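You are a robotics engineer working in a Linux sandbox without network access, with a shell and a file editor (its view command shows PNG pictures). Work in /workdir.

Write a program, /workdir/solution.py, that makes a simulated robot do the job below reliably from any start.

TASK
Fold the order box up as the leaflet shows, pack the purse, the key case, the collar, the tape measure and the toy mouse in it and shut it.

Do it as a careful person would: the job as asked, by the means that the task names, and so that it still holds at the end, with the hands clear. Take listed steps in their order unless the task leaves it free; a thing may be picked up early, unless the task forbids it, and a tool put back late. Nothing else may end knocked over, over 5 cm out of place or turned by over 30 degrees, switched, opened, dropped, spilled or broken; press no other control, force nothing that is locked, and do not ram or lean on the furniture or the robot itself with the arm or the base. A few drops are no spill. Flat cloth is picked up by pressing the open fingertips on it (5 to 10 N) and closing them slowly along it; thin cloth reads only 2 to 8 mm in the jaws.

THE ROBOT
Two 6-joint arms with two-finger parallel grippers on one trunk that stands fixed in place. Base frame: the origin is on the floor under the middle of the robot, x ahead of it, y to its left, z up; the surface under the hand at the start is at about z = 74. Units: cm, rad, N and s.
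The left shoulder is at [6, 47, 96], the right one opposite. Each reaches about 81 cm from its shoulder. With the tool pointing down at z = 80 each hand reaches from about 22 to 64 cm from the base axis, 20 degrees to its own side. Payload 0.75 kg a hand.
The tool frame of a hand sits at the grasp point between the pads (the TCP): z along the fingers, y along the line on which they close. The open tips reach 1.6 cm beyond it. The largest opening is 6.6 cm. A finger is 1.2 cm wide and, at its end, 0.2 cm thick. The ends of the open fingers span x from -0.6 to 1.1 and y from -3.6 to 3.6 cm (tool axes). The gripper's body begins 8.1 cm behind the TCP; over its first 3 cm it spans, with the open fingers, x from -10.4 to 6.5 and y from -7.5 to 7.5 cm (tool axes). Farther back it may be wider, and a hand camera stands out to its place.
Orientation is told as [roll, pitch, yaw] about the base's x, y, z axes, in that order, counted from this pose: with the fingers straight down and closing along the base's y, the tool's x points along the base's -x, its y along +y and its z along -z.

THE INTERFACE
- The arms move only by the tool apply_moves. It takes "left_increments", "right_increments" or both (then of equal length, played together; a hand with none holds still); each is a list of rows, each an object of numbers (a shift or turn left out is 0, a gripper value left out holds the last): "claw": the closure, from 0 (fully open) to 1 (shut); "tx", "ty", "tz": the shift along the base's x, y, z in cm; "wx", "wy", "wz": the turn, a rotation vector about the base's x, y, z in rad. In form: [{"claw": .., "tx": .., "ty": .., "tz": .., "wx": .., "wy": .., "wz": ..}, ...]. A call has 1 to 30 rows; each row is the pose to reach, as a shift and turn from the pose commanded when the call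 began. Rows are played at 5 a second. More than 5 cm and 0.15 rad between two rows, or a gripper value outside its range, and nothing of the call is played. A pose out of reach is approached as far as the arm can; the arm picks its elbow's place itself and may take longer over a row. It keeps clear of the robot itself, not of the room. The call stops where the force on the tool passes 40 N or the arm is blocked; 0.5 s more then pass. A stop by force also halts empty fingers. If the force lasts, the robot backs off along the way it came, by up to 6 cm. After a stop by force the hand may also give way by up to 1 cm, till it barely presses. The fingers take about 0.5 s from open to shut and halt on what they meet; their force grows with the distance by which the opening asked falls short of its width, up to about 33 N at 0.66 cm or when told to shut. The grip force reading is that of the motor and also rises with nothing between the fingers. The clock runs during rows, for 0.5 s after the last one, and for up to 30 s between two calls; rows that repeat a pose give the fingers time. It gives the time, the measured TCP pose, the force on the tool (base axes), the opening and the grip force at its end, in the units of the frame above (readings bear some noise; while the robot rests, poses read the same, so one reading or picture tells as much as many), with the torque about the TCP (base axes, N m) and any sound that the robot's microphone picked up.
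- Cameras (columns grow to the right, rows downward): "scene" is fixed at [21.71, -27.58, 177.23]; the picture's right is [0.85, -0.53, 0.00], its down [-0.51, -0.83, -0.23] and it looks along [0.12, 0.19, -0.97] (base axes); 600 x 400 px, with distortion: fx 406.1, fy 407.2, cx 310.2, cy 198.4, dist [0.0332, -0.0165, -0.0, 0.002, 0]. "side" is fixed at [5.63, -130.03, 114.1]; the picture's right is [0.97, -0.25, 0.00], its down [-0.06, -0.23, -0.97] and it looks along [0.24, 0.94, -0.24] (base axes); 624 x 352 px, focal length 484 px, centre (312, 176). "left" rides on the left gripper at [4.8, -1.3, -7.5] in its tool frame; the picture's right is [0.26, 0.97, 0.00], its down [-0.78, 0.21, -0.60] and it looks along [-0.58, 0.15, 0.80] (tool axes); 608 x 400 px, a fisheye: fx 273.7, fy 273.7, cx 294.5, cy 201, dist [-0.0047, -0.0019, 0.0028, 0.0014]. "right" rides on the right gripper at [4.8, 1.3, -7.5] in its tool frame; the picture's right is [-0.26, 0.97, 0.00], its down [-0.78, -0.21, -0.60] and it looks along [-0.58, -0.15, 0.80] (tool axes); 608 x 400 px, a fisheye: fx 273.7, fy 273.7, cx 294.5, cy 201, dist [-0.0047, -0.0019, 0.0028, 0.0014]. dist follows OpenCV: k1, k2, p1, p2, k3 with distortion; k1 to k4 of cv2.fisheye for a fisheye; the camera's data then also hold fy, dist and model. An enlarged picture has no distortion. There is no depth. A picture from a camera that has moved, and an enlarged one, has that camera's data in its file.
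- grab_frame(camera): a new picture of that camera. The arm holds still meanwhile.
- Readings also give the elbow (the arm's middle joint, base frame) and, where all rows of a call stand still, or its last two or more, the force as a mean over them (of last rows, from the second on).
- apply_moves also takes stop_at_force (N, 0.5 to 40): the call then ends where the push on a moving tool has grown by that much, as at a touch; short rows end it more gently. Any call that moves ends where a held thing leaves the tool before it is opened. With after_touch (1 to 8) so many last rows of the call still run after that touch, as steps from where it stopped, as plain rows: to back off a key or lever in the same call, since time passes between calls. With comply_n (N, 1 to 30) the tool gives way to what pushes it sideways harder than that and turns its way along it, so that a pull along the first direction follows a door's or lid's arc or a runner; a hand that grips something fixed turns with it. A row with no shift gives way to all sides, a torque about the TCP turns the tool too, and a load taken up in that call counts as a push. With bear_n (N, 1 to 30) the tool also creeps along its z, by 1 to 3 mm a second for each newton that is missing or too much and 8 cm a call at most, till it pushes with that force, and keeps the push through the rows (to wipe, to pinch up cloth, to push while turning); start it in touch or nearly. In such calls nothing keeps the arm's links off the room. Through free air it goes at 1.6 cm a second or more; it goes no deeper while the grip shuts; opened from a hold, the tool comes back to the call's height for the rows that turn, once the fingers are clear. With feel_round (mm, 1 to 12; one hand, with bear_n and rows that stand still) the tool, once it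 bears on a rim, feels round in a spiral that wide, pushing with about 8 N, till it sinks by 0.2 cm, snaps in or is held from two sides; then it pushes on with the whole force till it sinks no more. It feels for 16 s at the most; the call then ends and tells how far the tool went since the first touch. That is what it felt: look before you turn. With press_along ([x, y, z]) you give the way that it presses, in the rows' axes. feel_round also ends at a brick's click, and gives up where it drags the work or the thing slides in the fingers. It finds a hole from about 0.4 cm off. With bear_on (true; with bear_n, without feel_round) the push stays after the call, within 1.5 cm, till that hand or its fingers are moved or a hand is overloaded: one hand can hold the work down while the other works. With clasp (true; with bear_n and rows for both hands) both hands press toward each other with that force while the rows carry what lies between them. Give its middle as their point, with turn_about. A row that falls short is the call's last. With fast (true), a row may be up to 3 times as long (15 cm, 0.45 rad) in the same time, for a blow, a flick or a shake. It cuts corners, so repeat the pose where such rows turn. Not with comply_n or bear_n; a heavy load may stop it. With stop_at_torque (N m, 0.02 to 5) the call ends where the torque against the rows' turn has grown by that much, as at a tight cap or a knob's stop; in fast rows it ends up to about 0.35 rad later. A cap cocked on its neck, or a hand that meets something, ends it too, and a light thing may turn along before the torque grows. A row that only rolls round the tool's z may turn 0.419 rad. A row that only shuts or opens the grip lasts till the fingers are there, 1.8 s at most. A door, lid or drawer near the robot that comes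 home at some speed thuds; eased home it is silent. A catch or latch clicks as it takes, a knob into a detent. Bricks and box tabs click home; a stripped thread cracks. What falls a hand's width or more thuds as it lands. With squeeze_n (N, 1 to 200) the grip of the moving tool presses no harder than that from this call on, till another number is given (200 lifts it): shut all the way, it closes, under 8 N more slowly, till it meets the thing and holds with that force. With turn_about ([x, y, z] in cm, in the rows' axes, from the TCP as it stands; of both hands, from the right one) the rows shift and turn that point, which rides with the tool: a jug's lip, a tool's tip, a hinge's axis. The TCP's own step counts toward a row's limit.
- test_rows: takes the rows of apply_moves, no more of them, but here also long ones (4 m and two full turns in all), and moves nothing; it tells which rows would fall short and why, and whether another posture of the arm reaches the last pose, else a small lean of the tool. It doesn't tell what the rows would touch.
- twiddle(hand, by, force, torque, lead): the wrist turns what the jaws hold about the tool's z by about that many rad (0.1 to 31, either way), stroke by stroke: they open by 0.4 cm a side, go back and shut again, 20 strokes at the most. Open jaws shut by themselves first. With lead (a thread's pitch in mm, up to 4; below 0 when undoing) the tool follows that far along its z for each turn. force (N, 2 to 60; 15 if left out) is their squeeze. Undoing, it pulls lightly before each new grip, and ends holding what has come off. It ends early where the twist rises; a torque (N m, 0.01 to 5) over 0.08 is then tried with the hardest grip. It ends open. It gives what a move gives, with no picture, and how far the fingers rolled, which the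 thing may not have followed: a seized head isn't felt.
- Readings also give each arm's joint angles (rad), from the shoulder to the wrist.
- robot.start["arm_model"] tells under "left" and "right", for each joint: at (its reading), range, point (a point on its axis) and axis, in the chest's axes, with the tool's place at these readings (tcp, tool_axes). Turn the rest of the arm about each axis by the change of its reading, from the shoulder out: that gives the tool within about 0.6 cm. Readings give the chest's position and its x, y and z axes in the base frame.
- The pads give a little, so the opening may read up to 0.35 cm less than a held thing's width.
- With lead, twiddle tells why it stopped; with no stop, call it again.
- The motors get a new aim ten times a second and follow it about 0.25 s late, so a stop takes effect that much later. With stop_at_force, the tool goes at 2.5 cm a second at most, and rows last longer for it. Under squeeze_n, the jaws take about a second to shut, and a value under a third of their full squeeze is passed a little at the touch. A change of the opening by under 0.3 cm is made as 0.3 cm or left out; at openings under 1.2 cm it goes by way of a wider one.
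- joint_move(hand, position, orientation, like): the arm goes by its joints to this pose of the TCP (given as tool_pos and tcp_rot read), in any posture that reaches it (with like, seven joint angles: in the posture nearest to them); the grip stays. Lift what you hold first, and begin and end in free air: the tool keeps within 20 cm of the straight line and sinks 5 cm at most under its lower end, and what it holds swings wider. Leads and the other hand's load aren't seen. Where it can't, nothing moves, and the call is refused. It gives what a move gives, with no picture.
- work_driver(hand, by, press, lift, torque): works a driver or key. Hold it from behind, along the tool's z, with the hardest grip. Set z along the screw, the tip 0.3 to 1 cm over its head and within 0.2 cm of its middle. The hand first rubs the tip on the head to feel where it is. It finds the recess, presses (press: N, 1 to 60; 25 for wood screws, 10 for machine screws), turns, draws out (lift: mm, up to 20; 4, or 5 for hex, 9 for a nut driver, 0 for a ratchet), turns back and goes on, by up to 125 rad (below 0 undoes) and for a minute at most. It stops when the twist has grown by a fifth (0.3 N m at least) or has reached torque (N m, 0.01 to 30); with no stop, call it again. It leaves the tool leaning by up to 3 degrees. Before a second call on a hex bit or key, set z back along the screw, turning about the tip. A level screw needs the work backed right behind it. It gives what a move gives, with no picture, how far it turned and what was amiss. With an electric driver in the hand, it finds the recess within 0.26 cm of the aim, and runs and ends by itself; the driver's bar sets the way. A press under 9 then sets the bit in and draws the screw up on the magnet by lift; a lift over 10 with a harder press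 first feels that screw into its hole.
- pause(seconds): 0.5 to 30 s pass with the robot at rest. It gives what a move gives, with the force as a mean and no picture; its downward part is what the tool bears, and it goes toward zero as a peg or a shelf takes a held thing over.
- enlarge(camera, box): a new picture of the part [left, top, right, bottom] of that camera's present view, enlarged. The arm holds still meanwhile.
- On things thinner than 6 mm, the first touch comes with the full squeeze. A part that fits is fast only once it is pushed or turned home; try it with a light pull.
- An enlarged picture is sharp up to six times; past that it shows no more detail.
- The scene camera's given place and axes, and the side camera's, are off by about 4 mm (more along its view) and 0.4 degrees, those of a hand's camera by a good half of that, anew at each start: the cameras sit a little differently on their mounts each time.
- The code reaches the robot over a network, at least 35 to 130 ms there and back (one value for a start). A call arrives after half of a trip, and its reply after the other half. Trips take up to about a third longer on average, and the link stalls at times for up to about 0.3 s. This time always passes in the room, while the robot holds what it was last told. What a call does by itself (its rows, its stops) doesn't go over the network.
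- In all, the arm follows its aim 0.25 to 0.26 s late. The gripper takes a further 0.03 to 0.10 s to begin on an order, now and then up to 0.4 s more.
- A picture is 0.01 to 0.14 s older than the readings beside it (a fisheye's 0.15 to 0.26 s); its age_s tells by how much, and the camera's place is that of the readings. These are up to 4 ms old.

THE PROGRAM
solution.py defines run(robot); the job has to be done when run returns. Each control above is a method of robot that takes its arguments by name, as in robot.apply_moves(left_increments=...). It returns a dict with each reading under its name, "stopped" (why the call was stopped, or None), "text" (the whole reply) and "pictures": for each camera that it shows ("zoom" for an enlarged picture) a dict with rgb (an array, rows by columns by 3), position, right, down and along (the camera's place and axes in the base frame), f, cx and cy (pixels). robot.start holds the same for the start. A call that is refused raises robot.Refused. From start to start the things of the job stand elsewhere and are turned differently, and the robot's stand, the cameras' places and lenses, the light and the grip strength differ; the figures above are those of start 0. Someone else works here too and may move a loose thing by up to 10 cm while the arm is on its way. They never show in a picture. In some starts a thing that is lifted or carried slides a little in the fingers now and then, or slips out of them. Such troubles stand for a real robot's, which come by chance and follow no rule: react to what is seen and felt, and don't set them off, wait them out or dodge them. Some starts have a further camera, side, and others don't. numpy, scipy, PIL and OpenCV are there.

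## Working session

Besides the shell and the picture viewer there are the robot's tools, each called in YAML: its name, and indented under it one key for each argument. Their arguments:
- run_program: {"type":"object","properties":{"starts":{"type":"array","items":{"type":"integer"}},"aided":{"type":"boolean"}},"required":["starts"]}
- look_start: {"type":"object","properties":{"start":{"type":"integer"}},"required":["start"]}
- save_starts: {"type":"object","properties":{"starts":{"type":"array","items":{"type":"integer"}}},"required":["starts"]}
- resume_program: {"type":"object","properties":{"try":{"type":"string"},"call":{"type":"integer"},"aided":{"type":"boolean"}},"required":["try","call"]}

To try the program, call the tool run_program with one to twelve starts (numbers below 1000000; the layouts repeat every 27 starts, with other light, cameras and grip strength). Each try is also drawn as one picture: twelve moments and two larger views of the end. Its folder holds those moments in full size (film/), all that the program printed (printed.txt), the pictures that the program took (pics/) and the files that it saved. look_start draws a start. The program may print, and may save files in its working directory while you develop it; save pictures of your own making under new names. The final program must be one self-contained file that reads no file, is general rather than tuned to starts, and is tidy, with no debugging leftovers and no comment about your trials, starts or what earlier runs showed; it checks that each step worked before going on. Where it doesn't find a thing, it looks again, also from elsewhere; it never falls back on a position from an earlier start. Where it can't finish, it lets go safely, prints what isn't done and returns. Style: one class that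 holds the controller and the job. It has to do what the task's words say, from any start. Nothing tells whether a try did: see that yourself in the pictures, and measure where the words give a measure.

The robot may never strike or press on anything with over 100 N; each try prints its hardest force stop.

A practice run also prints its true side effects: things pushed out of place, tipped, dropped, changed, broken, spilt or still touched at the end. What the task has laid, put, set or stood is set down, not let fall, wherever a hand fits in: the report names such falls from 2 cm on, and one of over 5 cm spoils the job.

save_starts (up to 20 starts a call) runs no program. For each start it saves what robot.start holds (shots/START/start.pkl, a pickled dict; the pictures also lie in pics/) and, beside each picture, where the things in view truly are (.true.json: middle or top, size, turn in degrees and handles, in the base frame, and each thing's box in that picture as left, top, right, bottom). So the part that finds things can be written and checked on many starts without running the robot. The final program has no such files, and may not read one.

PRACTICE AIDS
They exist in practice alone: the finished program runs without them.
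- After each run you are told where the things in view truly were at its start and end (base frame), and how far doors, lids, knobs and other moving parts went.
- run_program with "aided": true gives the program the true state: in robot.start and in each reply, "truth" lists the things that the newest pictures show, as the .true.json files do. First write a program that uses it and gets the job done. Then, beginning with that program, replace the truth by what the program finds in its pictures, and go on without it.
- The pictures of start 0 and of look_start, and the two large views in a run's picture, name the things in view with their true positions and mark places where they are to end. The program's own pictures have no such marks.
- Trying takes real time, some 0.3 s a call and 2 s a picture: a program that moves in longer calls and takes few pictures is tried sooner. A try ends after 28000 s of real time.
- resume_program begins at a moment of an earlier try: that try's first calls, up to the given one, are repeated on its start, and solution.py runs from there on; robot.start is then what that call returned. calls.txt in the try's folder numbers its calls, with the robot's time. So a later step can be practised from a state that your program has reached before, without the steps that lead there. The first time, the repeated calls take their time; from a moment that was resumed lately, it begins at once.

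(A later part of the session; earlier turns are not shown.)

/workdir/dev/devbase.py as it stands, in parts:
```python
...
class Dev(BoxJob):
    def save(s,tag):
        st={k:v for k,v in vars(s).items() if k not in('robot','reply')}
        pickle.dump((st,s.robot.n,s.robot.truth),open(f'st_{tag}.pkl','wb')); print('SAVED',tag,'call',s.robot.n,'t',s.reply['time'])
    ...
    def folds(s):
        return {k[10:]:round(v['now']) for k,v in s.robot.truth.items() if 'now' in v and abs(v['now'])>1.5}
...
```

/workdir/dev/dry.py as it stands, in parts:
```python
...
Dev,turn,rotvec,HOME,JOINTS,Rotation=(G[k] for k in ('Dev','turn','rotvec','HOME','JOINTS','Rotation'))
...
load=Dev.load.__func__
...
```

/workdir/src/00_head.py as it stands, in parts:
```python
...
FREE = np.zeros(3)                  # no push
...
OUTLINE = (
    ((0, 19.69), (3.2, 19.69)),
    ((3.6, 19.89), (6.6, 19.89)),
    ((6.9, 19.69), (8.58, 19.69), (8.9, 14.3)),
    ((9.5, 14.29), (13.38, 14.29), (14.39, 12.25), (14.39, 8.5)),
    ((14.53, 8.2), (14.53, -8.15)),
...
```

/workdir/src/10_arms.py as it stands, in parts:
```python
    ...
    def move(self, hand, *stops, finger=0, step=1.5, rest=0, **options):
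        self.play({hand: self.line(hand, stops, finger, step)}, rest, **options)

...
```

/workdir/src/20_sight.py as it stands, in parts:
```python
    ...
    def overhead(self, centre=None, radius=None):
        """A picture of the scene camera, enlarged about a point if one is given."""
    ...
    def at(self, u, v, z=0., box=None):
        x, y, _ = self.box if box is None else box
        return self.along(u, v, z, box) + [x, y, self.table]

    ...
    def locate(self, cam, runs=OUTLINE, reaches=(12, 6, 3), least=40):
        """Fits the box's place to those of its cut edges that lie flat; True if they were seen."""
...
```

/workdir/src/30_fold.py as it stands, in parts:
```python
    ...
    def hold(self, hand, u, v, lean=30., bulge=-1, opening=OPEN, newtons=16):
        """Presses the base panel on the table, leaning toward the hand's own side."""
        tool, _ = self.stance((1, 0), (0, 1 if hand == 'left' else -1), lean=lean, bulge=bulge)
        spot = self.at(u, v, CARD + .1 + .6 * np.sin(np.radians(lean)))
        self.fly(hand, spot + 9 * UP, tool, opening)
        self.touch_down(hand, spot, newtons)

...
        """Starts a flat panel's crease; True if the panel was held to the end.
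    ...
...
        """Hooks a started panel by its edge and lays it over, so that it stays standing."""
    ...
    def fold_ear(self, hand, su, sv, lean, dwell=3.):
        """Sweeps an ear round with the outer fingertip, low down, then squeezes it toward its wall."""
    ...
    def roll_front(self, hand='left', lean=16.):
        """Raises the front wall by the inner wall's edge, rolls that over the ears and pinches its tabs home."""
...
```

```bash
cd /workdir && cat src/30_fold.py; cat dev/devbase.py dev/x2.py dev/mk.sh dev/dry.py dev/mont.py
```

```text
    # ---------------------------------------------------------------- folding

    def stance(self, side, toward, tilt=0., lean=0., skew=0., bulge=1):
        """Tool axes for a pair of fingers, and which of them stands on the given side (box axes).

        tilt lowers that finger, lean lays the hand over toward the second direction, skew turns it
        about the upright; the hand's bulge points that way too (1) or the other way (-1).
        """
        tilt, lean, skew = np.radians([tilt, lean, skew])
        side, toward = self.along(*side), self.along(*toward)
        out, over = side * np.cos(skew) + toward * np.sin(skew), toward * np.cos(skew) - side * np.sin(skew)
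        back = (UP * np.cos(tilt) + out * np.sin(tilt)) * np.cos(lean) + over * np.sin(lean)
        tool = axes(-back, out * np.cos(tilt) - UP * np.sin(tilt))
        return (tool, 1) if tool[:, 0] @ toward * bulge < 0 else (tool * [-1, -1, 1], -1)

    def leaning(self, hand, point, lean):
        """Tool axes of a hand that leans toward its shoulder, its bulge on the upper side."""
        home = unit((self.arms[hand].point[1] - point) * [1, 1, 0])
        tool = axes(-UP * np.cos(np.radians(lean)) - home * np.sin(np.radians(lean)), np.cross(UP, home))
        return tool if tool[:, 0] @ home > 0 else tool * [-1, -1, 1]

    def shift_blank(self, place):
        """Slides the flat blank to a place, a fingertip of each hand pressing on it."""
        spots = {'left': (0, 17), 'right': (0, -18)}
        tools = {hand: self.leaning(hand, self.at(*spots[hand]), 25 if hand == 'left' else 10) for hand in HANDS}
        self.play({hand: self.flight(hand, self.at(*spots[hand], 7), tools[hand], 0) for hand in HANDS})
        self.play({hand: self.line(hand, [self.at(*spots[hand], 1.2)], step=2.5) for hand in HANDS})
        self.play({hand: self.line(hand, [(self.at(*spots[hand], .3), None, None, -9 * UP)], step=.4) for hand in HANDS})
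        travel = {hand: self.at(*spots[hand], 0, place) - self.at(*spots[hand]) for hand in HANDS}
        count = int(max(map(np.linalg.norm, travel.values())) / .8) + 1
        between = [self.box + (place - self.box) * share for share in np.arange(1, count + 1) / count]
        self.play({hand: [self.line(hand, [(self.at(*spots[hand], .3, box), None, None, 4 * unit(travel[hand]) - 9 * UP)],
                                    step=99)[-1] for box in between] for hand in HANDS})
        self.box = np.array(place, float)
        self.play({hand: self.line(hand, [(self.at(*spots[hand], height), None, None, FREE) for height in (.8, 8)])
                   for hand in HANDS})

    def touch_down(self, hand, point, newtons, finger=0):
        """Sets a fingertip on a surface near this point and presses so hard; gives the point of touch."""
        self.move(hand, point + .9 * UP, finger=finger, step=3)
        self.move(hand, point + .1 * UP, (point, None, None, -newtons * UP), finger=finger, step=.45)
        return np.r_[point[:2], self.tip(hand, finger)[2]]

    def hold(self, hand, u, v, lean=30., bulge=-1, opening=OPEN, newtons=16):
        """Presses the base panel on the table, leaning toward the hand's own side."""
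        tool, _ = self.stance((1, 0), (0, 1 if hand == 'left' else -1), lean=lean, bulge=bulge)
        spot = self.at(u, v, CARD + .1 + .6 * np.sin(np.radians(lean)))
        self.fly(hand, spot + 9 * UP, tool, opening)
        self.touch_down(hand, spot, newtons)

    def crack(self, hand, edge, side, width, toward, bulge=1, roll=30, span=.72):
        """Starts a flat panel's crease; True if the panel was held to the end.

        One fingertip pins the card behind the crease, the other bites on the cut edge, and the hand rolls
        over the first.  A short first stroke leaves the edge a little off the table for a better bite.
        """
        def tool(tilt):
            return self.stance(side, toward, tilt, 0, 0, bulge)[0]

        def roll_to(*tilts, rest=0):
            self.move(hand, *((pivot, tool(tilt), None, press) for tilt in tilts), finger=-outer, step=9, rest=rest)

        def twist():
            return np.cross(out, UP) @ self.reply[hand + '_torque']

        arm, out, outer = self.arms[hand], self.along(*side), self.stance(side, toward, 0, 0, 0, bulge)[1]
        spot, press, level, held = self.at(*edge, .1) + .4 * out, -18 * UP - 2 * out, 3.4, False
        self.fly(hand, spot + 7 * UP, tool(level), min(OPEN, width + span), outer)
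        try:
            self.touch_down(hand, spot, 7, outer)
            self.move(hand, (spot - .7 * out, None, None, -7 * UP - 4 * out), finger=outer, step=.3)
            spot = np.r_[self.tip(hand, outer)[:2], spot[2]]
            level = 2.4
            self.move(hand, (spot, None, None, press), (spot, tool(level)), finger=outer)
            first = twist(); log=[first]
            while level > -.5 and twist() > max(first - .4, -.35):      # till the inner fingertip takes the load
                level -= .3
                self.move(hand, (spot, tool(level)), finger=outer); log.append(twist())
            print('  level',round(level,1),np.round(log,1))
            self.grip(hand, width - .1, 8)
            pivot = np.r_[self.tip(hand, -outer)[:2], self.table + .25]
            roll_to(level - .8, level - 1.6)
            self.peek(hand,'first',edge,outer)
            self.move(hand, (pivot, None, min(OPEN, arm.opening + .45)), finger=-outer, rest=3)
            roll_to(level - .7, level + .2)
            self.peek(hand,'back',edge,outer)
            self.grip(hand, width - .3, 14)
            self.peek(hand,'bite',edge,outer)
            roll_to(*(level - np.array([1, 2.5, 4, 6])), *np.arange(-7, -roll - 1, -3), rest=8)
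            held = self.reply[hand + '_grip_force'] > 2.5
            self.peek(hand,'rolled',edge,outer)
        except Trouble:
            pass
        pivot = self.tip(hand, -outer)
        self.move(hand, (pivot, None, min(OPEN, arm.opening + .5), FREE), (pivot + .8 * UP, None, OPEN),
                  pivot + 8 * UP + 2 * out, finger=-outer)
        self.grip(hand, OPEN, 200)
        return held

    def fold_over(self, hand, hinge, side, toward, width, slide=0., angle=150, dwell=8., lean=0., tilt=3., bulge=1):
        """Hooks a started panel by its edge and lays it over, so that it stays standing."""
        def ray(degrees):
            return out * np.cos(np.radians(degrees)) + UP * np.sin(np.radians(degrees))

        tool, finger = self.stance(side, toward, tilt, lean, 0, bulge)
        hinge, out, over = self.at(*hinge, .1 + .6 * np.sin(np.radians(lean))), self.along(*side), self.along(*toward)
        self.fly(hand, hinge + (width + .8) * out + 8 * UP, tool, OPEN, finger)
        self.move(hand, hinge + (width + .8) * out + 1.5 * UP, finger=finger, step=3)
        reach = width - 1.2
        self.move(hand, hinge + (width + .8) * out + .5 * UP, hinge + (width - .7) * out + .6 * UP,
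                  *(hinge + width * ray(degrees) - .8 * out - 1.2 * UP for degrees in (30, 45, 60)),
                  (hinge + reach * ray(80) + slide * over, None, 2.5),
                  *(hinge + reach * ray(degrees) + slide * over for degrees in (105, 130, angle)), finger=finger, step=.9)
        self.see('  over', hinge, half=9)
        self.wait(dwell)
        self.move(hand, *(hinge + radius * ray(degrees) + slide * over
                          for radius, degrees in ((reach, 120), (width + 1.5, 100), (width + 3, 90))), finger=finger)
        self.see('  free', hinge, half=9)

    def fold_ear(self, hand, su, sv, lean, dwell=3.):
        """Sweeps an ear round with the outer fingertip, low down, then squeezes it toward its wall."""
        def spot(beyond, inside):
            return self.at((9.1 - inside) * su, (8.25 + beyond) * sv, 1.7)

        tilted, outer = self.stance((su, 0), (0, sv), 4, lean)
        tool = self.stance((su, 0), (0, sv), 0, lean)[0]
        self.fly(hand, spot(4.5, -2.2) + 7 * UP, tilted, OPEN, outer)
        self.move(hand, spot(4.5, -2.2), finger=outer)
        self.move(hand, *(spot(4.5 * np.cos(angle), 4.5 * np.sin(angle)) for angle in np.radians([0, 25, 50, 75, 100])),
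                  (spot(-.6, 2.5), tool, 2.), spot(1.1, 2.5), (spot(1.1, -1.8), None, 6.3),
                  (spot(-1.5, -1.5), None, 5.8), (spot(-2.5, -.3), None, 3.8), (spot(-3.4, 0), None, 2.2),
                  finger=outer, step=.9)
        self.see('  squeezed', spot(0, 0), half=9)
        self.wait(dwell)
        self.move(hand, (spot(-2.5, -.2), None, 3.8), (spot(-1.5, -.4), None, 4.8), (spot(1.5, -1), None, 5.4),
                  spot(2.5, -1), spot(4, -1) + 7 * UP, finger=outer, step=1.2)
        self.see('  free', spot(0, 0), half=9)

    def roll_front(self, hand='left', lean=16.):
        """Raises the front wall by the inner wall's edge, rolls that over the ears and pinches its tabs home."""
        def tool(tilt, lean=lean):
            return self.stance((0, 1), (-1, 0), tilt, lean, 0, -1)[0]

        def arc(v, z, radius, degrees):
            return self.at(0, v + radius * np.cos(np.radians(degrees)), z + radius * np.sin(np.radians(degrees)))

        outer = self.stance((0, 1), (-1, 0), 0, 0, 0, -1)[1]
        self.fly(hand, self.at(0, 20.6, 7), tool(33, 0), OPEN, outer)
        self.move(hand, self.at(0, 20.6, 1.5), finger=outer, step=3)
        self.move(hand, self.at(0, 20.6, .4), self.at(0, 18.2, .5), arc(8.45, 0, 9.7, 15), finger=outer, step=.8)
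        self.see('  hooked', self.at(0, 12, 3), half=11)
        self.move(hand, *(arc(8.45, 0, 9.6, degrees) for degrees in (30, 45, 60)), finger=outer, step=.9)
        self.see('  60', self.at(0, 10, 4), half=11)
        self.move(hand, *(arc(8.45, 0, 9.6, degrees) for degrees in (75, 90, 100)), finger=outer, step=.9)
        self.see('  100', self.at(0, 8, 4), half=11)
        self.move(hand, *(arc(8.45, 5.5, 4.4, degrees) for degrees in (125, 140, 158)), finger=outer, step=.9)
        self.see('  over', self.at(0, 8, 4), half=11)
        self.move(hand, (None, None, 0), (arc(8.45, 5.5, 4.4, 160), tool(12)), finger=outer)
        self.move(hand, (None, None, OPEN), finger=-outer)
        self.see('  straddled', self.at(0, 8, 4), half=11)
        self.move(hand, (self.at(0, 4.1, 5.7), None, 5.6), (self.at(0, 4.6, 3.55), tool(6), 4.3), finger=-outer, step=.7)
        self.see('  down', self.at(0, 8, 4), half=11)
        self.move(hand, (self.at(0, 6, 2.1), tool(0), 2.6), (self.at(0, 7.3, 1.7), None, 1.25), finger=-outer, step=.5)
        self.see('  nearly', self.at(0, 8, 4), half=11)
        self.move(hand, (self.at(0, 8.2, 1.7), None, .9))
        self.grip(hand, 0, 20)
        self.show(hand, '  pinched')
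        self.see('  pinched', self.at(0, 8, 4), half=11)
        self.grip(hand, 3, 200)
        self.move(hand, self.at(0, 8.2, 10))
        self.see('  free', self.at(0, 8, 4), half=11)

import pickle
np.set_printoptions(precision=2, suppress=True, linewidth=170)
class Counting:
    """robot proxy that counts calls and keeps the truth"""
    def __init__(s, robot, n=0, truth=None):
        s._r=robot; s.n=n; s.truth=truth or {}; s.start=robot.start; s.Refused=robot.Refused; s._note(robot.start)
    def _note(s,r):
        for t in r.get('truth',[]): s.truth[t['name']]=t
    def __getattr__(s,k):
        f=getattr(s._r,k)
        def call(**kw):
            r=f(**kw); s.n+=1; s._note(r)
            if k=='apply_moves':
                odd=[l for l in r['text'].split('\n') if l and not l.startswith(('left_','right_','chest','time','stops so far','left joints','right joints'))]
                if odd: print('NOTE',s.n,odd)
            return r
        return call
class Dev(BoxJob):
    def save(s,tag):
        st={k:v for k,v in vars(s).items() if k not in('robot','reply')}
        pickle.dump((st,s.robot.n,s.robot.truth),open(f'st_{tag}.pkl','wb')); print('SAVED',tag,'call',s.robot.n,'t',s.reply['time'])
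    @classmethod
    def load(c,robot,run,tag):
        st,n,truth=pickle.load(open(f'/workdir/runs/{run}/st_{tag}.pkl','rb'))
        s=c.__new__(c); s.__dict__.update(st); s.robot=Counting(robot,n,truth); s.reply=robot.start
        for h,a in s.arms.items():
            if not hasattr(a,'last'): s.settle(h)
            if not hasattr(a,'lost'): a.lost=False
        return s
    def folds(s):
        return {k[10:]:round(v['now']) for k,v in s.robot.truth.items() if 'now' in v and abs(v['now'])>1.5}
    def see(s,tag='',P=None,cam='side',half=16):
        c=s.__dict__.get('side') if cam=='side' else None
        P=s.at(0,0,2) if P is None else P
        if c is None: s.overhead(P,half)
        else:
            size=np.array(c.image.shape[1::-1],float); h=size*min(.5,c.fx*half/np.linalg.norm(P-c.position)/size[1])
            m=np.clip(project(c,P),h,size-h); s.robot.enlarge(camera='side',box=np.r_[m-h,m+h].round().astype(int).tolist())
        t=s.robot.truth.get('order box',{})
        print(tag,t.get('centre'),round(t.get('yaw',0)%360-180),t.get('tilt'),s.folds())
    def peek(s,h,tag,edge,outer):
        if getattr(s,'dry',0) or not getattr(s,'verbose',0): return
        s.overhead(s.at(*edge),9); o,i=s.local(s.tip(h,outer)),s.local(s.tip(h,-outer)); k=int(abs(edge[1])>15 and abs(edge[0])<9)
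        n={(1,0):['left side'],(-1,0):['right side'],(1,1):['left lid wing'],(-1,1):['right lid wing']}[(np.sign(edge[0]),int(edge[1]<-15))] if not k else ['wall top','inner wall'] if edge[1]>0 else ['lid flap']
        print(f'  {tag:6s}',[s.robot.truth['order box '+m]['now'] for m in n],f'O {o[k]:.2f} {o[2]:.2f} I {i[k]:.2f} {i[2]:.2f} w {s.reply[h+"_grip_width"]:.2f} g {s.reply[h+"_grip_force"]:.1f} F {np.linalg.norm(s.reply[h+"_ft_force"]):.0f}')
    def show(s,h,tag='',finger=0):
        print(tag,h[0],'tip',s.local(s.tip(h,finger)),'err',s.local(s.tip(h,finger))-s.local(s.aim(h,finger)),'F',np.array(s.reply[h+'_ft_force']),'w',s.reply[h+'_grip_width'],s.reply.get(h+'_grip_force'))
def fresh(robot):
    j=Dev(Counting(robot))
    if 'side' in robot.start['pictures']: j.side=j.camera(robot.start['pictures']['side'])
    return j
def run(robot):
    j=Dev.load(robot,'021_start4','a'); at=j.at; dry=getattr(j,'dry',0)
    def refit(runs=OUTLINE):
        if not dry: b=j.box.copy(); print('refit',j.locate(j.overhead(at(0,-7),30),runs),(j.box-b)*[1,1,57])
    j.shift_blank(np.array([39,-12,np.radians(12)])); j.park(*HANDS)
    if not dry: j.find_blank(); print(j.box)
    j.save('s')
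    FLAT=OUTLINE[6:]
    for args in (((14.53,-5),(1,0),5.43,(0,-1),-1),((-14.53,-4),(-1,0),5.43,(0,-1),-1),((-2.2,19.69),(0,1),5.39,(1,0),1)):
        for k in range(3):
            ok=j.crack('right',*args); print('crack',args[1],ok); refit(FLAT)
            if ok or dry: break
    j.move('right',at(-5,-15,14),step=3)
    j.hold('left',0,5,28,1,opening=4,newtons=18); refit(FLAT); j.save('c')
    print('near'); j.fold_over('right',(-9.1,-2),(-1,0),(0,-1),5.43,slide=4,lean=6,tilt=8,angle=143); refit(FLAT)
    print('far'); j.fold_over('right',(9.1,-3),(1,0),(0,-1),5.43,slide=2,lean=16,angle=152); refit(FLAT)
    j.save('w')
    for su in (1,-1):
        print('ear',su); j.fold_ear('right',su,-1,18); refit(FLAT)
    j.save('e')
    j.move('left',(at(0,5,.6),None,None,FREE),at(0,8,12),step=3)
    j.hold('right',0,-3.6,35,1,opening=4,newtons=18); j.save('r')
    for su in (-1,1):
        print('ear',su); j.fold_ear('left',su,1,30 if su>0 else 20)
    j.save('f')
    j.roll_front(); j.save('g')
#!/bin/bash
cd /workdir; cat src/[0-8]*.py dev/devbase.py dev/$1.py > solution.py; python3 -m py_compile solution.py
#!/usr/bin/env python3
# dry run of solution.py: kinematics only. usage: dry.py RUN TAG  (state), checks reach, row limits and clearances
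import sys,pickle,runpy,numpy as np
sys.dont_write_bytecode=True
G=runpy.run_path('/workdir/solution.py'); G=G['run'].__globals__
Dev,turn,rotvec,HOME,JOINTS,Rotation=(G[k] for k in ('Dev','turn','rotvec','HOME','JOINTS','Rotation'))
def grid(x,y,z):
    g=np.stack(np.meshgrid(*[np.linspace(a,b,max(2,int((b-a)/1.5)+1)) for a,b in (x,y,z)],indexing='ij'),-1)
    m=np.zeros(g.shape[:3],bool); m[[0,-1]]=1; m[:,[0,-1]]=1; m[:,:,[0,-1]]=1; return g[m]
BODY=np.r_[grid((-2.5,2.5),(-7.5,7.5),(-11,-8.1)),grid((-10.4,-5),(-3,3),(-15,-9.5)),grid((2.5,6.5),(-3,3),(-11,-8.1)),grid((-3,3),(-3,3),(-22,-11))]
def cloud(j,h,q,w):
    p=j.forward(j.arms[h],q); f=[]
    for z in np.arange(1.6,-8.2,-1.):
        d=min(1.6-z,6.5)*.36
        f+=[[x,s*y,z] for s in(1,-1) for x in(-.35-d,.25,.85+d) for y in(w/2,w/2+.2+d)]
    e,wr=p.points[2],p.points[4]; fa=np.array([wr+(e-wr)*t+d for t in np.linspace(0,1,10) for d in np.r_[np.eye(3),-np.eye(3)]*3])
    return p.tcp+np.array(f)@p.tool.T,np.r_[p.tcp+BODY@p.tool.T,fa]
from scipy.spatial import cKDTree
class Dry:
    Refused=RuntimeError
    def __init__(s): s.start={'time':0,'pictures':{}}; s.t=0; s.j=None; s.log=[]
    def bind(s,j):
        s.j=j; s.cmd={h:a.origin for h,a in j.arms.items()}; s.q={h:a.command.copy() for h,a in j.arms.items()}; s.w={h:a.opening for h,a in j.arms.items()}
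        s.way={h:a.way.copy() for h,a in j.arms.items()}; s.rd={h:a.read.copy() for h,a in j.arms.items()}; j.reply=s.reply()
    def reply(s):
        r={'time':s.t,'stopped':None,'text':''}
        for h,a in s.j.arms.items():
            q=np.zeros(7); q[JOINTS]=s.rd[h]; p=s.j.forward(a,s.rd[h])
            r.update({h+'_joint angles':q,h+'_tool_pos':p.tcp,h+'_tcp_rot':Rotation.from_matrix(p.tool@HOME).as_euler('xyz'),h+'_ft_force':np.zeros(3),h+'_torque':np.zeros(3),h+'_grip_width':s.w[h],h+'_grip_force':5.})
        return r
    def apply_moves(s,**kw):
        j=s.j; rows={h:kw[h+'_increments'] for h in j.arms if h+'_increments' in kw}; n=len(next(iter(rows.values()))); last=dict(s.cmd); worst=[99,99,99,99]
        for i in range(n):
            for h in rows:
                r=rows[h][i]; a=j.arms[h]; g=lambda *k:np.array([r.get(x,0) for x in k]); p=s.cmd[h][0]+g('tx','ty','tz'); R=turn(g('wx','wy','wz'))@s.cmd[h][1]
                if np.linalg.norm(p-last[h][0])>5 or np.linalg.norm(rotvec(R@last[h][1].T))>.15: print('  !! ROW TOO LONG',h,i,np.linalg.norm(p-last[h][0]),np.linalg.norm(rotvec(R@last[h][1].T)))
                last[h]=p,R; q=j.inverse(a,p,R,s.q[h])
                if q is None: print('  !! command out of reach',h,p); continue
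                s.q[h]=q; wt=j.forward(a,q).weight; s.rd[h]=np.clip(s.rd[h],q+j.lag(np.ones(6),wt),q+j.lag(-np.ones(6),wt))
                if 'claw' in r: s.w[h]=6.6*(1-r['claw'])
                worst[3]=min(worst[3],q[2])
            C={h:cloud(j,h,s.rd[h]+j.deviation(a.error,0,j.forward(a,s.rd[h]).weight),s.w[h]) for h,a in j.arms.items()}
            worst[0]=min(worst[0],cKDTree(np.vstack(C['left'])).query(np.vstack(C['right']))[0].min())
            for h in rows:
                B=C[h][1]; worst[1]=min(worst[1],B[:,2].min()-74); A=np.vstack(C[h]); worst[2]=min(worst[2],np.maximum(A[:,0]-17.5,A[:,2]-82).min())
        s.cmd=last; s.t+=n*.2+.6
        if worst[0]<3 or worst[1]<2 or worst[2]<1.5 or worst[3]<.5: print(f'  !! t={s.t:.0f} hands {worst[0]:.1f} table {worst[1]:.1f} platform {worst[2]:.1f} elbow {worst[3]:.2f}',list(rows))
        return s.reply()
    def pause(s,seconds): s.t+=seconds; return s.reply()
    def joint_move(s,hand,position,orientation):
        s.cmd[hand]=np.array(position),Rotation.from_euler('xyz',orientation).as_matrix()@HOME; s.rd[hand]=s.q[hand]=s.j.inverse(s.j.arms[hand],*s.cmd[hand],s.q[hand]); return s.reply()
load=Dev.load.__func__
def dload(c,robot,run,tag):
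    j=load(c,robot,run,tag); robot.bind(j); return j
Dev.load=classmethod(dload); Dev.dry=True
Dev.see=lambda s,tag='',*a,**k:print('see',tag,f't={s.reply["time"]:.0f}')
Dev.show=lambda *a,**k:None; Dev.save=lambda s,t:None; Dev.refit=lambda s,*a,**k:True
r=Dry(); G['run'](r); print('dry end t=',r.t)
#!/usr/bin/env python3
# mont.py run [cols] [scale] [selection...]  -> dev/v.png
import sys,glob,cv2,numpy as np,os
run=sorted(glob.glob(f'/workdir/runs/*{sys.argv[1]}_*'))[-1] if not os.path.isdir(sys.argv[1]) else sys.argv[1]
cols=int(sys.argv[2]); sc=float(sys.argv[3])
fs=[f for f in sorted(glob.glob(run+'/pics/*.png'),key=lambda f:int(os.path.basename(f).split('_')[0])) if not os.path.basename(f).startswith('000')]
sel=sys.argv[4:]
if sel:
    out=[]
    for s in sel:
        if ':' in s:
            a=[int(x) if x else None for x in s.split(':')]; out+=fs[slice(*a)]
        elif s.lstrip('-').isdigit(): out.append(fs[int(s)])
        else: out+=sorted(glob.glob(run+'/'+s))
    fs=out
W,H=int(610*sc),int(400*sc); ims=[]
for f in fs:
    im=cv2.imread(f); k=min(W/im.shape[1],H/im.shape[0]); im=cv2.resize(im,None,fx=k,fy=k,interpolation=cv2.INTER_AREA)
    t=np.zeros((H,W,3),np.uint8); t[:im.shape[0],:im.shape[1]]=im[:H,:W]
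    cv2.putText(t,os.path.basename(f)[:-4],(3,14),0,0.45,(0,0,255),1); ims.append(t)
while len(ims)%cols: ims.append(np.zeros((H,W,3),np.uint8))
cv2.imwrite('/workdir/dev/v.png',np.vstack([np.hstack(ims[i:i+cols]) for i in range(0,len(ims),cols)]))
print(run,len(fs))
```

```bash
cd /workdir && cat dev/x1.py dev/x3.py dev/x4.py; cat > dev/x2.py <<'EOF'
def run(robot):
    j=Dev.load(robot,'050_start4','s'); at=j.at; dry=getattr(j,'dry',0)
    def refit(runs=OUTLINE):
        if not dry: b=j.box.copy(); print('refit',j.locate(j.overhead(at(0,-7),30),runs),(j.box-b)*[1,1,57],j.folds())
    FLAT=OUTLINE[6:]
    for args,roll in ((((-2.2,19.69),(0,1),5.39,(1,0),1),39),(((-14.53,-4),(-1,0),5.43,(0,-1),-1),34),(((14.53,-5),(1,0),5.43,(0,-1),-1),31)):
        for k in range(3):
            ok=j.crack('right',*args,roll=roll); print('crack',args[1],ok); refit()
            if ok or dry: break
    j.move('right',at(-5,-15,14),step=3)
    j.hold('left',0,5,28,1,opening=4,newtons=18); refit(FLAT); j.save('c')
    print('near'); j.fold_over('right',(-9.1,-2),(-1,0),(0,-1),5.43,slide=4,lean=6,tilt=8,angle=143); refit(FLAT)
    print('far'); j.fold_over('right',(9.1,-3),(1,0),(0,-1),5.43,slide=2,lean=16,angle=152); refit(FLAT)
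    j.save('w')
    for su in (1,-1):
        print('ear',su); j.fold_ear('right',su,-1,18); refit(FLAT)
    j.save('e')
    j.move('left',(at(0,5,.6),None,None,FREE),at(0,8,12),step=3)
    j.hold('right',0,-3.6,35,1,opening=4,newtons=18); j.save('r')
    for su in (-1,1):
        print('ear',su); j.fold_ear('left',su,1,30 if su>0 else 20)
    j.save('f')
    j.roll_front(); j.save('g')
EOF
dev/mk.sh x2; python3 dev/dry.py 2>&1 | grep "!!\|dry\|Error\|Trouble"
```

```text
def run(robot):
    import time
    j=fresh(robot)
    for h in HANDS: j.synchronise(h)
    j.park(*HANDS); j.find_blank(); print('blank',j.box,np.degrees(j.box[2]))
    for h,sg in (('left',1),('right',-1)):
        views=[]
        for (u,v,z,lean,yaw) in [(-8,13,15,0,-70),(4,12,14,20,-130),(3,10,14,30,-80),(-10,7,14,20,10),(-6,20,12,0,-110),(-10,10,14,0,-20)]:
            views.append((h,j.at(u,v*sg-(6 if sg<0 else 0),z),turn([-sg*np.radians(lean),0,0])@turn(np.radians(yaw*sg)*UP)@HOME))
        t=time.time(); j.survey(views); j.park(h)
    print('box',j.box,np.degrees(j.box[2]),'table',j.table,'scene',j.scene_error[:3],np.degrees(j.scene_error[3:]),len(j.views),'misfit',np.sqrt((j.misfit**2).mean(1)))
    for h,a in j.arms.items(): print(h,np.degrees(a.error[:18]).reshape(3,6),a.error[18:21])
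    j.save('a')
def run(robot):
    j=Dev.load(robot,'050_start4','s'); at=j.at; dry=getattr(j,'dry',0); j.verbose=1
    def refit(runs=OUTLINE):
        if not dry: b=j.box.copy(); print('refit',j.locate(j.overhead(at(0,-7),30),runs),(j.box-b)*[1,1,57],j.folds())
    for args in (((-2.2,19.69),(0,1),5.39,(1,0),1),((-14.53,-4),(-1,0),5.43,(0,-1),-1),((14.53,-5),(1,0),5.43,(0,-1),-1),
                 ((13.45,-23),(1,0),4.65,(0,-1),-1),((-13.45,-23),(-1,0),4.65,(0,-1),-1),((0,-34.7),(0,-1),4.6,(1,0),1)):
        ok=j.crack('right',*args); print('crack',args[0],ok); refit()
def run(robot):
    j=Dev.load(robot,'021_start4','a'); j.box=np.array([39,-12,np.radians(12)]); h='left'; a=j.arms[h]; print(a.limits.T)
    for bulge in (1,-1):
      for t,l,v,z in ((38,0,20.6,.4),(38,0,8,10),(38,0,4.4,7),(12,16,4.4,7),(12,16,7.6,6),(0,16,8.2,1.7),(0,22,8.2,1.7)):
        T,f=j.stance((0,1),(-1,0),t,l,0,bulge); P=j.at(0,v,z); print(bulge,t,l,v,j.posture(h,P-T@(TIP+[0,f*3.2*(t>20),0]),T))
dry end t= 249.79999999999995
```

resume_program:
  try: "050_start4"
  call: 48
  aided: true

```text
start 4: the program crashed; ended at 359 s after 141 calls; force stops 0; side effects: order box is still touched; order box right back ear is still touched; picture: runs/052_start4/film.png
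truly, at the start (base frame, cm): order box middle [42.6, -7.2, 74.1], turned 177.0 degrees; purse middle [69.6, 16.9, 74.9], turned -94.0 degrees; order box inside top [42.6, -7.3, 74.2], turned 177.0 degrees; key case middle [57.1, 29.5, 74.9], turned 137.0 degrees; collar middle [30.9, 17.4, 74.8], turned 144.0 degrees; tape measure middle [48.4, 18.5, 74.8], turned -140.0 degrees; toy mouse middle [58.8, 14.4, 74.9], turned -17.0 degrees; brass paw type middle [33.8, 30.0, 75.1], turned -90.0 degrees; brass e type middle [41.8, 30.0, 75.1], turned -90.0 degrees; brass h type middle [33.8, 35.5, 75.1], turned -90.0 degrees; brass s type middle [49.8, 30.0, 75.1], turned -90.0 degrees; order box right side middle [30.8, -6.6, 74.1], turned to 0.0 degrees (shut 90.0, open 0.0); thumb nut middle [33.8, 44.0, 74.8], turned -90.0 degrees; order box right front ear middle [31.4, 4.5, 74.1], turned to -0.0 degrees (shut 90.0, open 0.0); order box front wall middle [43.2, 4.0, 74.1], turned to -0.0 degrees (shut 90.0, open 0.0); order box wall top middle [43.3, 6.9, 74.1], turned to -0.0 degrees (shut 90.0, open 0.0)
truly, at the end (base frame, cm): order box middle [42.1, -13.6, 74.1], turned -179.0 degrees; purse middle [69.6, 16.9, 74.9], turned -94.0 degrees; order box inside top [42.1, -13.7, 74.2], turned -179.0 degrees; key case middle [57.1, 29.5, 74.9], turned 137.0 degrees; collar middle [30.9, 17.4, 74.8], turned 144.0 degrees; tape measure middle [48.4, 18.5, 74.8], turned -140.0 degrees; toy mouse middle [58.8, 14.4, 74.9], turned -17.0 degrees; order box right front ear middle [35.8, -5.6, 76.7], turned to 92.4 degrees (shut 90.0, open 0.0); order box front wall middle [41.9, -3.2, 76.1], turned to 46.1 degrees (shut 90.0, open 0.0); order box wall top middle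 [41.8, -1.2, 78.2], turned to 12.6 degrees (shut 90.0, open 0.0); order box back wall middle [42.3, -24.7, 74.1], turned to 0.3 degrees (shut 90.0, open 0.0); order box right back ear middle [35.8, -23.3, 76.7], turned to 61.1 degrees (shut 90.0, open 0.0); order box inner wall middle [41.8, -0.3, 81.0], turned to 14.3 degrees (shut 90.0, open 0.0); order box left back ear middle [49.0, -22.3, 77.1], turned to 77.7 degrees (shut 90.0, open 0.0); order box right side middle [33.1, -13.8, 76.8], turned to 91.5 degrees (shut 90.0, open 0.0); order box left front ear middle [48.5, -4.7, 77.2], turned to 80.0 degrees (shut 90.0, open 0.0)
truly, parts that move: order box right side turns from 90 (shut) to 0 (open) degrees: 0 at the start, 0 to 142.4 on the way, 91.5 at the end; order box right front ear turns from 90 (shut) to 0 (open) degrees: -0 at the start, -9.4 to 162.3 on the way, 92.4 at the end; order box front wall turns from 90 (shut) to 0 (open) degrees: -0 at the start, -0.2 to 90.6 on the way, 46.1 at the end; order box wall top turns from 90 (shut) to 0 (open) degrees: -0 at the start, -0.1 to 34.6 on the way, 12.6 at the end; order box right lid wing turns from 90 (shut) to 0 (open) degrees: 0.3 at the start, 0.3 to 0.3 on the way, 0.3 at the end; order box lid flap turns from 90 (shut) to 0 (open) degrees: 0.1 at the start, 0.1 to 0.1 on the way, 0.1 at the end; order box inner wall turns from 90 (shut) to 0 (open) degrees: 0.1 at the start, 0 to 35.9 on the way, 14.3 at the end; order box left front ear turns from 90 (shut) to 0 (open) degrees: 0 at the start, -5.7 to 133.3 on the way, 80 at the end
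'back wall': 3, 'right back ear': 64, 'left back ear': 83}
SAVED f call 174 t 339.4
  hooked [42.2, -13.5, 74.5] 3 3 {'right side': 88, 'right front ear': 92, 'front wall': 2, 'wall top': 6, 'inner wall': 20, 'left front ear': 76, 'left side': 91, 'back wall': 3, 'right back ear': 64, 'left back ear': 83}
  60 [42.1, -13.6, 74.1] 1 0 {'right side': 92, 'right front ear': 92, 'front wall': 48, 'wall top': 8, 'inner wall': 22, 'left front ear': 76, 'left side': 80, 'right back ear': 61, 'left back ear': 78}
  100 [42.1, -13.6, 74.1] 1 0 {'right side': 92, 'right front ear': 92, 'front wall': 90, 'wall top': 6, 'inner wall': 21, 'left front ear': 76, 'left side': 77, 'right back ear': 61, 'left back ear': 78}
  over [42.1, -13.6, 74.1] 1 0 {'right side': 92, 'right front ear': 92, 'front wall': 91, 'wall top': 35, 'inner wall': 36, 'left front ear': 76, 'left side': 81, 'right back ear': 61, 'left back ear': 78}
  straddled [42.1, -13.6, 74.1] 1 0 {'right side': 92, 'right front ear': 92, 'front wall': 46, 'wall top': 13, 'inner wall': 14, 'left front ear': 80, 'left side': 82, 'right back ear': 61, 'left back ear': 78}
  down [42.1, -13.6, 74.1] 1 0 {'right side': 92, 'right front ear': 92, 'front wall': 46, 'wall top': 13, 'inner wall': 14, 'left front ear': 80, 'left side': 82, 'right back ear': 61, 'left back ear': 78}
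Traceback (most recent call last):
  File "solution.py", line 784, in run
    j.roll_front(); j.save('g')
    ~~~~~~~~~~~~^^
  File "solution.py", line 701, in roll_front
    self.move(hand, (self.at(0, 6, 2.1), tool(0), 2.6), (self.at(0, 7.3, 1.7), None, 1.25), finger=-outer, step=.5)
    ~~~~~~~~~^^^^^^^^^^^^^^^^^^^^^^^^^^^^^^^^^^^^^^^^^^^^^^^^^^^^^^^^^^^^^^^^^^^^^^^^^^^^^^^^^^^^^^^^^^^^^^^^^^^^^^
  File "solution.py", line 291, in move
    self.play({hand: self.line(hand, stops, finger, step)}, rest, **options)
    ~~~~~~~~~^^^^^^^^^^^^^^^^^^^^^^^^^^^^^^^^^^^^^^^^^^^^^^^^^^^^^^^^^^^^^^^
  File "solution.py", line 258, in play
    plans = {hand: self.commands(hand, poses) for hand, poses in paths.items()}
                   ~~~~~~~~~~~~~^^^^^^^^^^^^^
  File "solution.py", line 244, in commands
    raise Trouble(f'the {hand} hand does not reach {tcp.round(1)}')
<run_path>.Trouble: the left hand does not reach [38.7 -6.3 78.2]
```

```bash
cd /workdir && cat runs/052_start4/printed.txt | cut -c1-260 | head -70; python3 dev/mont.py 052 5 0.6
```

```text
  level 0.6 [ 0.1  0.1  0.1  0.1 -0.1 -0.2 -0.6]
  first  [1.7, 1.2] O 18.87 0.51 I 12.85 0.40 w 6.02 g 7.5 F 22
  back   [1.6, 1.2] O 19.26 0.23 I 12.78 0.35 w 6.55 g 0.9 F 27
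  bite   [1.6, 1.2] O 18.91 0.24 I 12.90 0.40 w 6.01 g 11.6 F 25
  rolled [10.7, 31.3] O 17.68 3.90 I 12.87 0.30 w 5.14 g 4.5 F 14
crack (0, 1) True
refit True [ 0.42 -1.32  0.23] {'inner wall': 11}
  level 1.5 [ 0.3  0.4  0.3 -0.4]
  first  [1.8] O -13.76 0.27 I -7.63 0.29 w 6.13 g 8.8 F 22
  back   [1.3] O -14.07 0.17 I -7.49 0.37 w 6.57 g 0.1 F 14
  bite   [1.3] O -13.93 0.12 I -8.33 0.29 w 5.60 g 11.2 F 12
  rolled [39.0] O -12.26 3.52 I -7.62 0.38 w 5.40 g 5.3 F 28
crack (-1, 0) True
refit True [ 1.57  0.45 -0.59] {'right side': 16, 'inner wall': 11}
  level 1.2 [ 0.1  0.1  0.1 -0.1 -0.6]
  first  [2.6] O 13.78 0.29 I 7.56 0.24 w 6.22 g 7.9 F 21
  back   [1.6] O 14.24 0.13 I 7.64 0.30 w 6.59 g 0.0 F 26
  bite   [1.8] O 13.99 0.17 I 7.99 0.32 w 6.01 g 11.6 F 23
  rolled [35.4] O 12.67 3.29 I 7.51 0.21 w 5.38 g 3.7 F 15
crack (1, 0) True
refit True [-1.3  -0.24  0.06] {'right side': 16, 'inner wall': 11, 'left side': 14}
refit True [-0.07  0.05  0.1 ] {'right side': 16, 'inner wall': 11, 'left side': 14}
SAVED c call 120 t 216.4
near
  over [39.9, -13.5, 74.1] 11 0 {'right side': 140, 'right front ear': -4, 'inner wall': 11, 'left side': 14, 'right back ear': -4}
  free [39.9, -13.5, 74.1] 11 0 {'right side': 84, 'inner wall': 11, 'left side': 14}
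refit True [0.19 0.2  0.74] {'right side': 84, 'inner wall': 11, 'left side': 14}
far
  over [39.9, -13.5, 74.1] 11 0 {'right side': 84, 'inner wall': 11, 'left front ear': -3, 'left side': 140, 'left back ear': -3}
  free [39.8, -13.5, 74.1] 11 0 {'right side': 84, 'inner wall': 11, 'left side': 83}
refit True [-0.07 -0.   -0.31] {'right side': 84, 'inner wall': 11, 'left side': 83}
SAVED w call 136 t 259.4
ear 1
  squeezed [39.8, -13.5, 74.1] 11 0 {'right side': 84, 'inner wall': 11, 'left side': 88, 'left back ear': 156}
  free [39.8, -13.5, 74.1] 11 0 {'right side': 84, 'inner wall': 11, 'left side': 82, 'left back ear': 89}
refit True [-0.07  0.01  0.08] {'right side': 84, 'inner wall': 11, 'left side': 82, 'left back ear': 89}
ear -1
  squeezed [40.0, -13.4, 74.1] 11 0 {'right side': 88, 'inner wall': 11, 'left side': 82, 'right back ear': 153, 'left back ear': 89}
  free [40.0, -13.4, 74.1] 11 0 {'right side': 84, 'inner wall': 11, 'left side': 82, 'right back ear': 88, 'left back ear': 89}
refit True [0.15 0.11 0.51] {'right side': 84, 'inner wall': 11, 'left side': 82, 'right back ear': 88, 'left back ear': 89}
SAVED e call 154 t 296.0
SAVED r call 158 t 303.4
ear -1
  squeezed [40.8, -12.9, 74.1] 12 0 {'right side': 82, 'right front ear': 162, 'inner wall': 11, 'left side': 92, 'right back ear': 67, 'left back ear': 85}
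  free [40.9, -12.9, 74.1] 12 0 {'right side': 82, 'right front ear': 93, 'inner wall': 11, 'left side': 92, 'right back ear': 67, 'left back ear': 85}
ear 1
  squeezed [42.1, -13.6, 74.5] 4 3 {'right side': 87, 'right front ear': 93, 'inner wall': 11, 'left front ear': 133, 'left side': 91, 'back wall': 3, 'right back ear': 66, 'left back ear': 84}
  free [42.2, -13.5, 74.5] 3 3 {'right side': 88, 'right front ear': 93, 'inner wall': 11, 'left front ear': 76, 'left side': 91, 'back wall': 3, 'right back ear': 64, 'left back ear': 83}
SAVED f call 174 t 339.4
  hooked [42.2, -13.5, 74.5] 3 3 {'right side': 88, 'right front ear': 92, 'front wall': 2, 'wall top': 6, 'inner wall': 20, 'left front ear': 76, 'left side': 91, 'back wall': 3, 'right back ear': 64, 'left back ear': 83}
  60 [42.1, -13.6, 74.1] 1 0 {'right side': 92, 'right front ear': 92, 'front wall': 48, 'wall top': 8, 'inner wall': 22, 'left front ear': 76, 'left side': 80, 'right back ear': 61, 'left back ear': 78}
  100 [42.1, -13.6, 74.1] 1 0 {'right side': 92, 'right front ear': 92, 'front wall': 90, 'wall top': 6, 'inner wall': 21, 'left front ear': 76, 'left side': 77, 'right back ear': 61, 'left back ear': 78}
  over [42.1, -13.6, 74.1] 1 0 {'right side': 92, 'right front ear': 92, 'front wall': 91, 'wall top': 35, 'inner wall': 36, 'left front ear': 76, 'left side': 81, 'right back ear': 61, 'left back ear': 78}
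  straddled [42.1, -13.6, 74.1] 1 0 {'right side': 92, 'right front ear': 92, 'front wall': 46, 'wall top': 13, 'inner wall': 14, 'left front ear': 80, 'left side': 82, 'right back ear': 61, 'left back ear': 78}
  down [42.1, -13.6, 74.1] 1 0 {'right side': 92, 'right front ear': 92, 'front wall': 46, 'wall top': 13, 'inner wall': 14, 'left front ear': 80, 'left side': 82, 'right back ear': 61, 'left back ear': 78}
Traceback (most recent call last):
  File "solution.py", line 784, in run
    j.roll_front(); j.save('g')
    ~~~~~~~~~~~~^^
  File "solution.py", line 701, in roll_front
    self.move(hand, (self.at(0, 6, 2.1), tool(0), 2.6), (self.at(0, 7.3, 1.7), None, 1.25), finger=-outer, step=.5)
    ~~~~~~~~~^^^^^^^^^^^^^^^^^^^^^^^^^^^^^^^^^^^^^^^^^^^^^^^^^^^^^^^^^^^^^^^^^^^^^^^^^^^^^^^^^^^^^^^^^^^^^^^^^^^^^^
  File "solution.py", line 291, in move
    self.play({hand: self.line(hand, stops, finger, step)}, rest, **options)
    ~~~~~~~~~^^^^^^^^^^^^^^^^^^^^^^^^^^^^^^^^^^^^^^^^^^^^^^^^^^^^^^^^^^^^^^^
  File "solution.py", line 258, in play
/workdir/runs/052_start4 39
```

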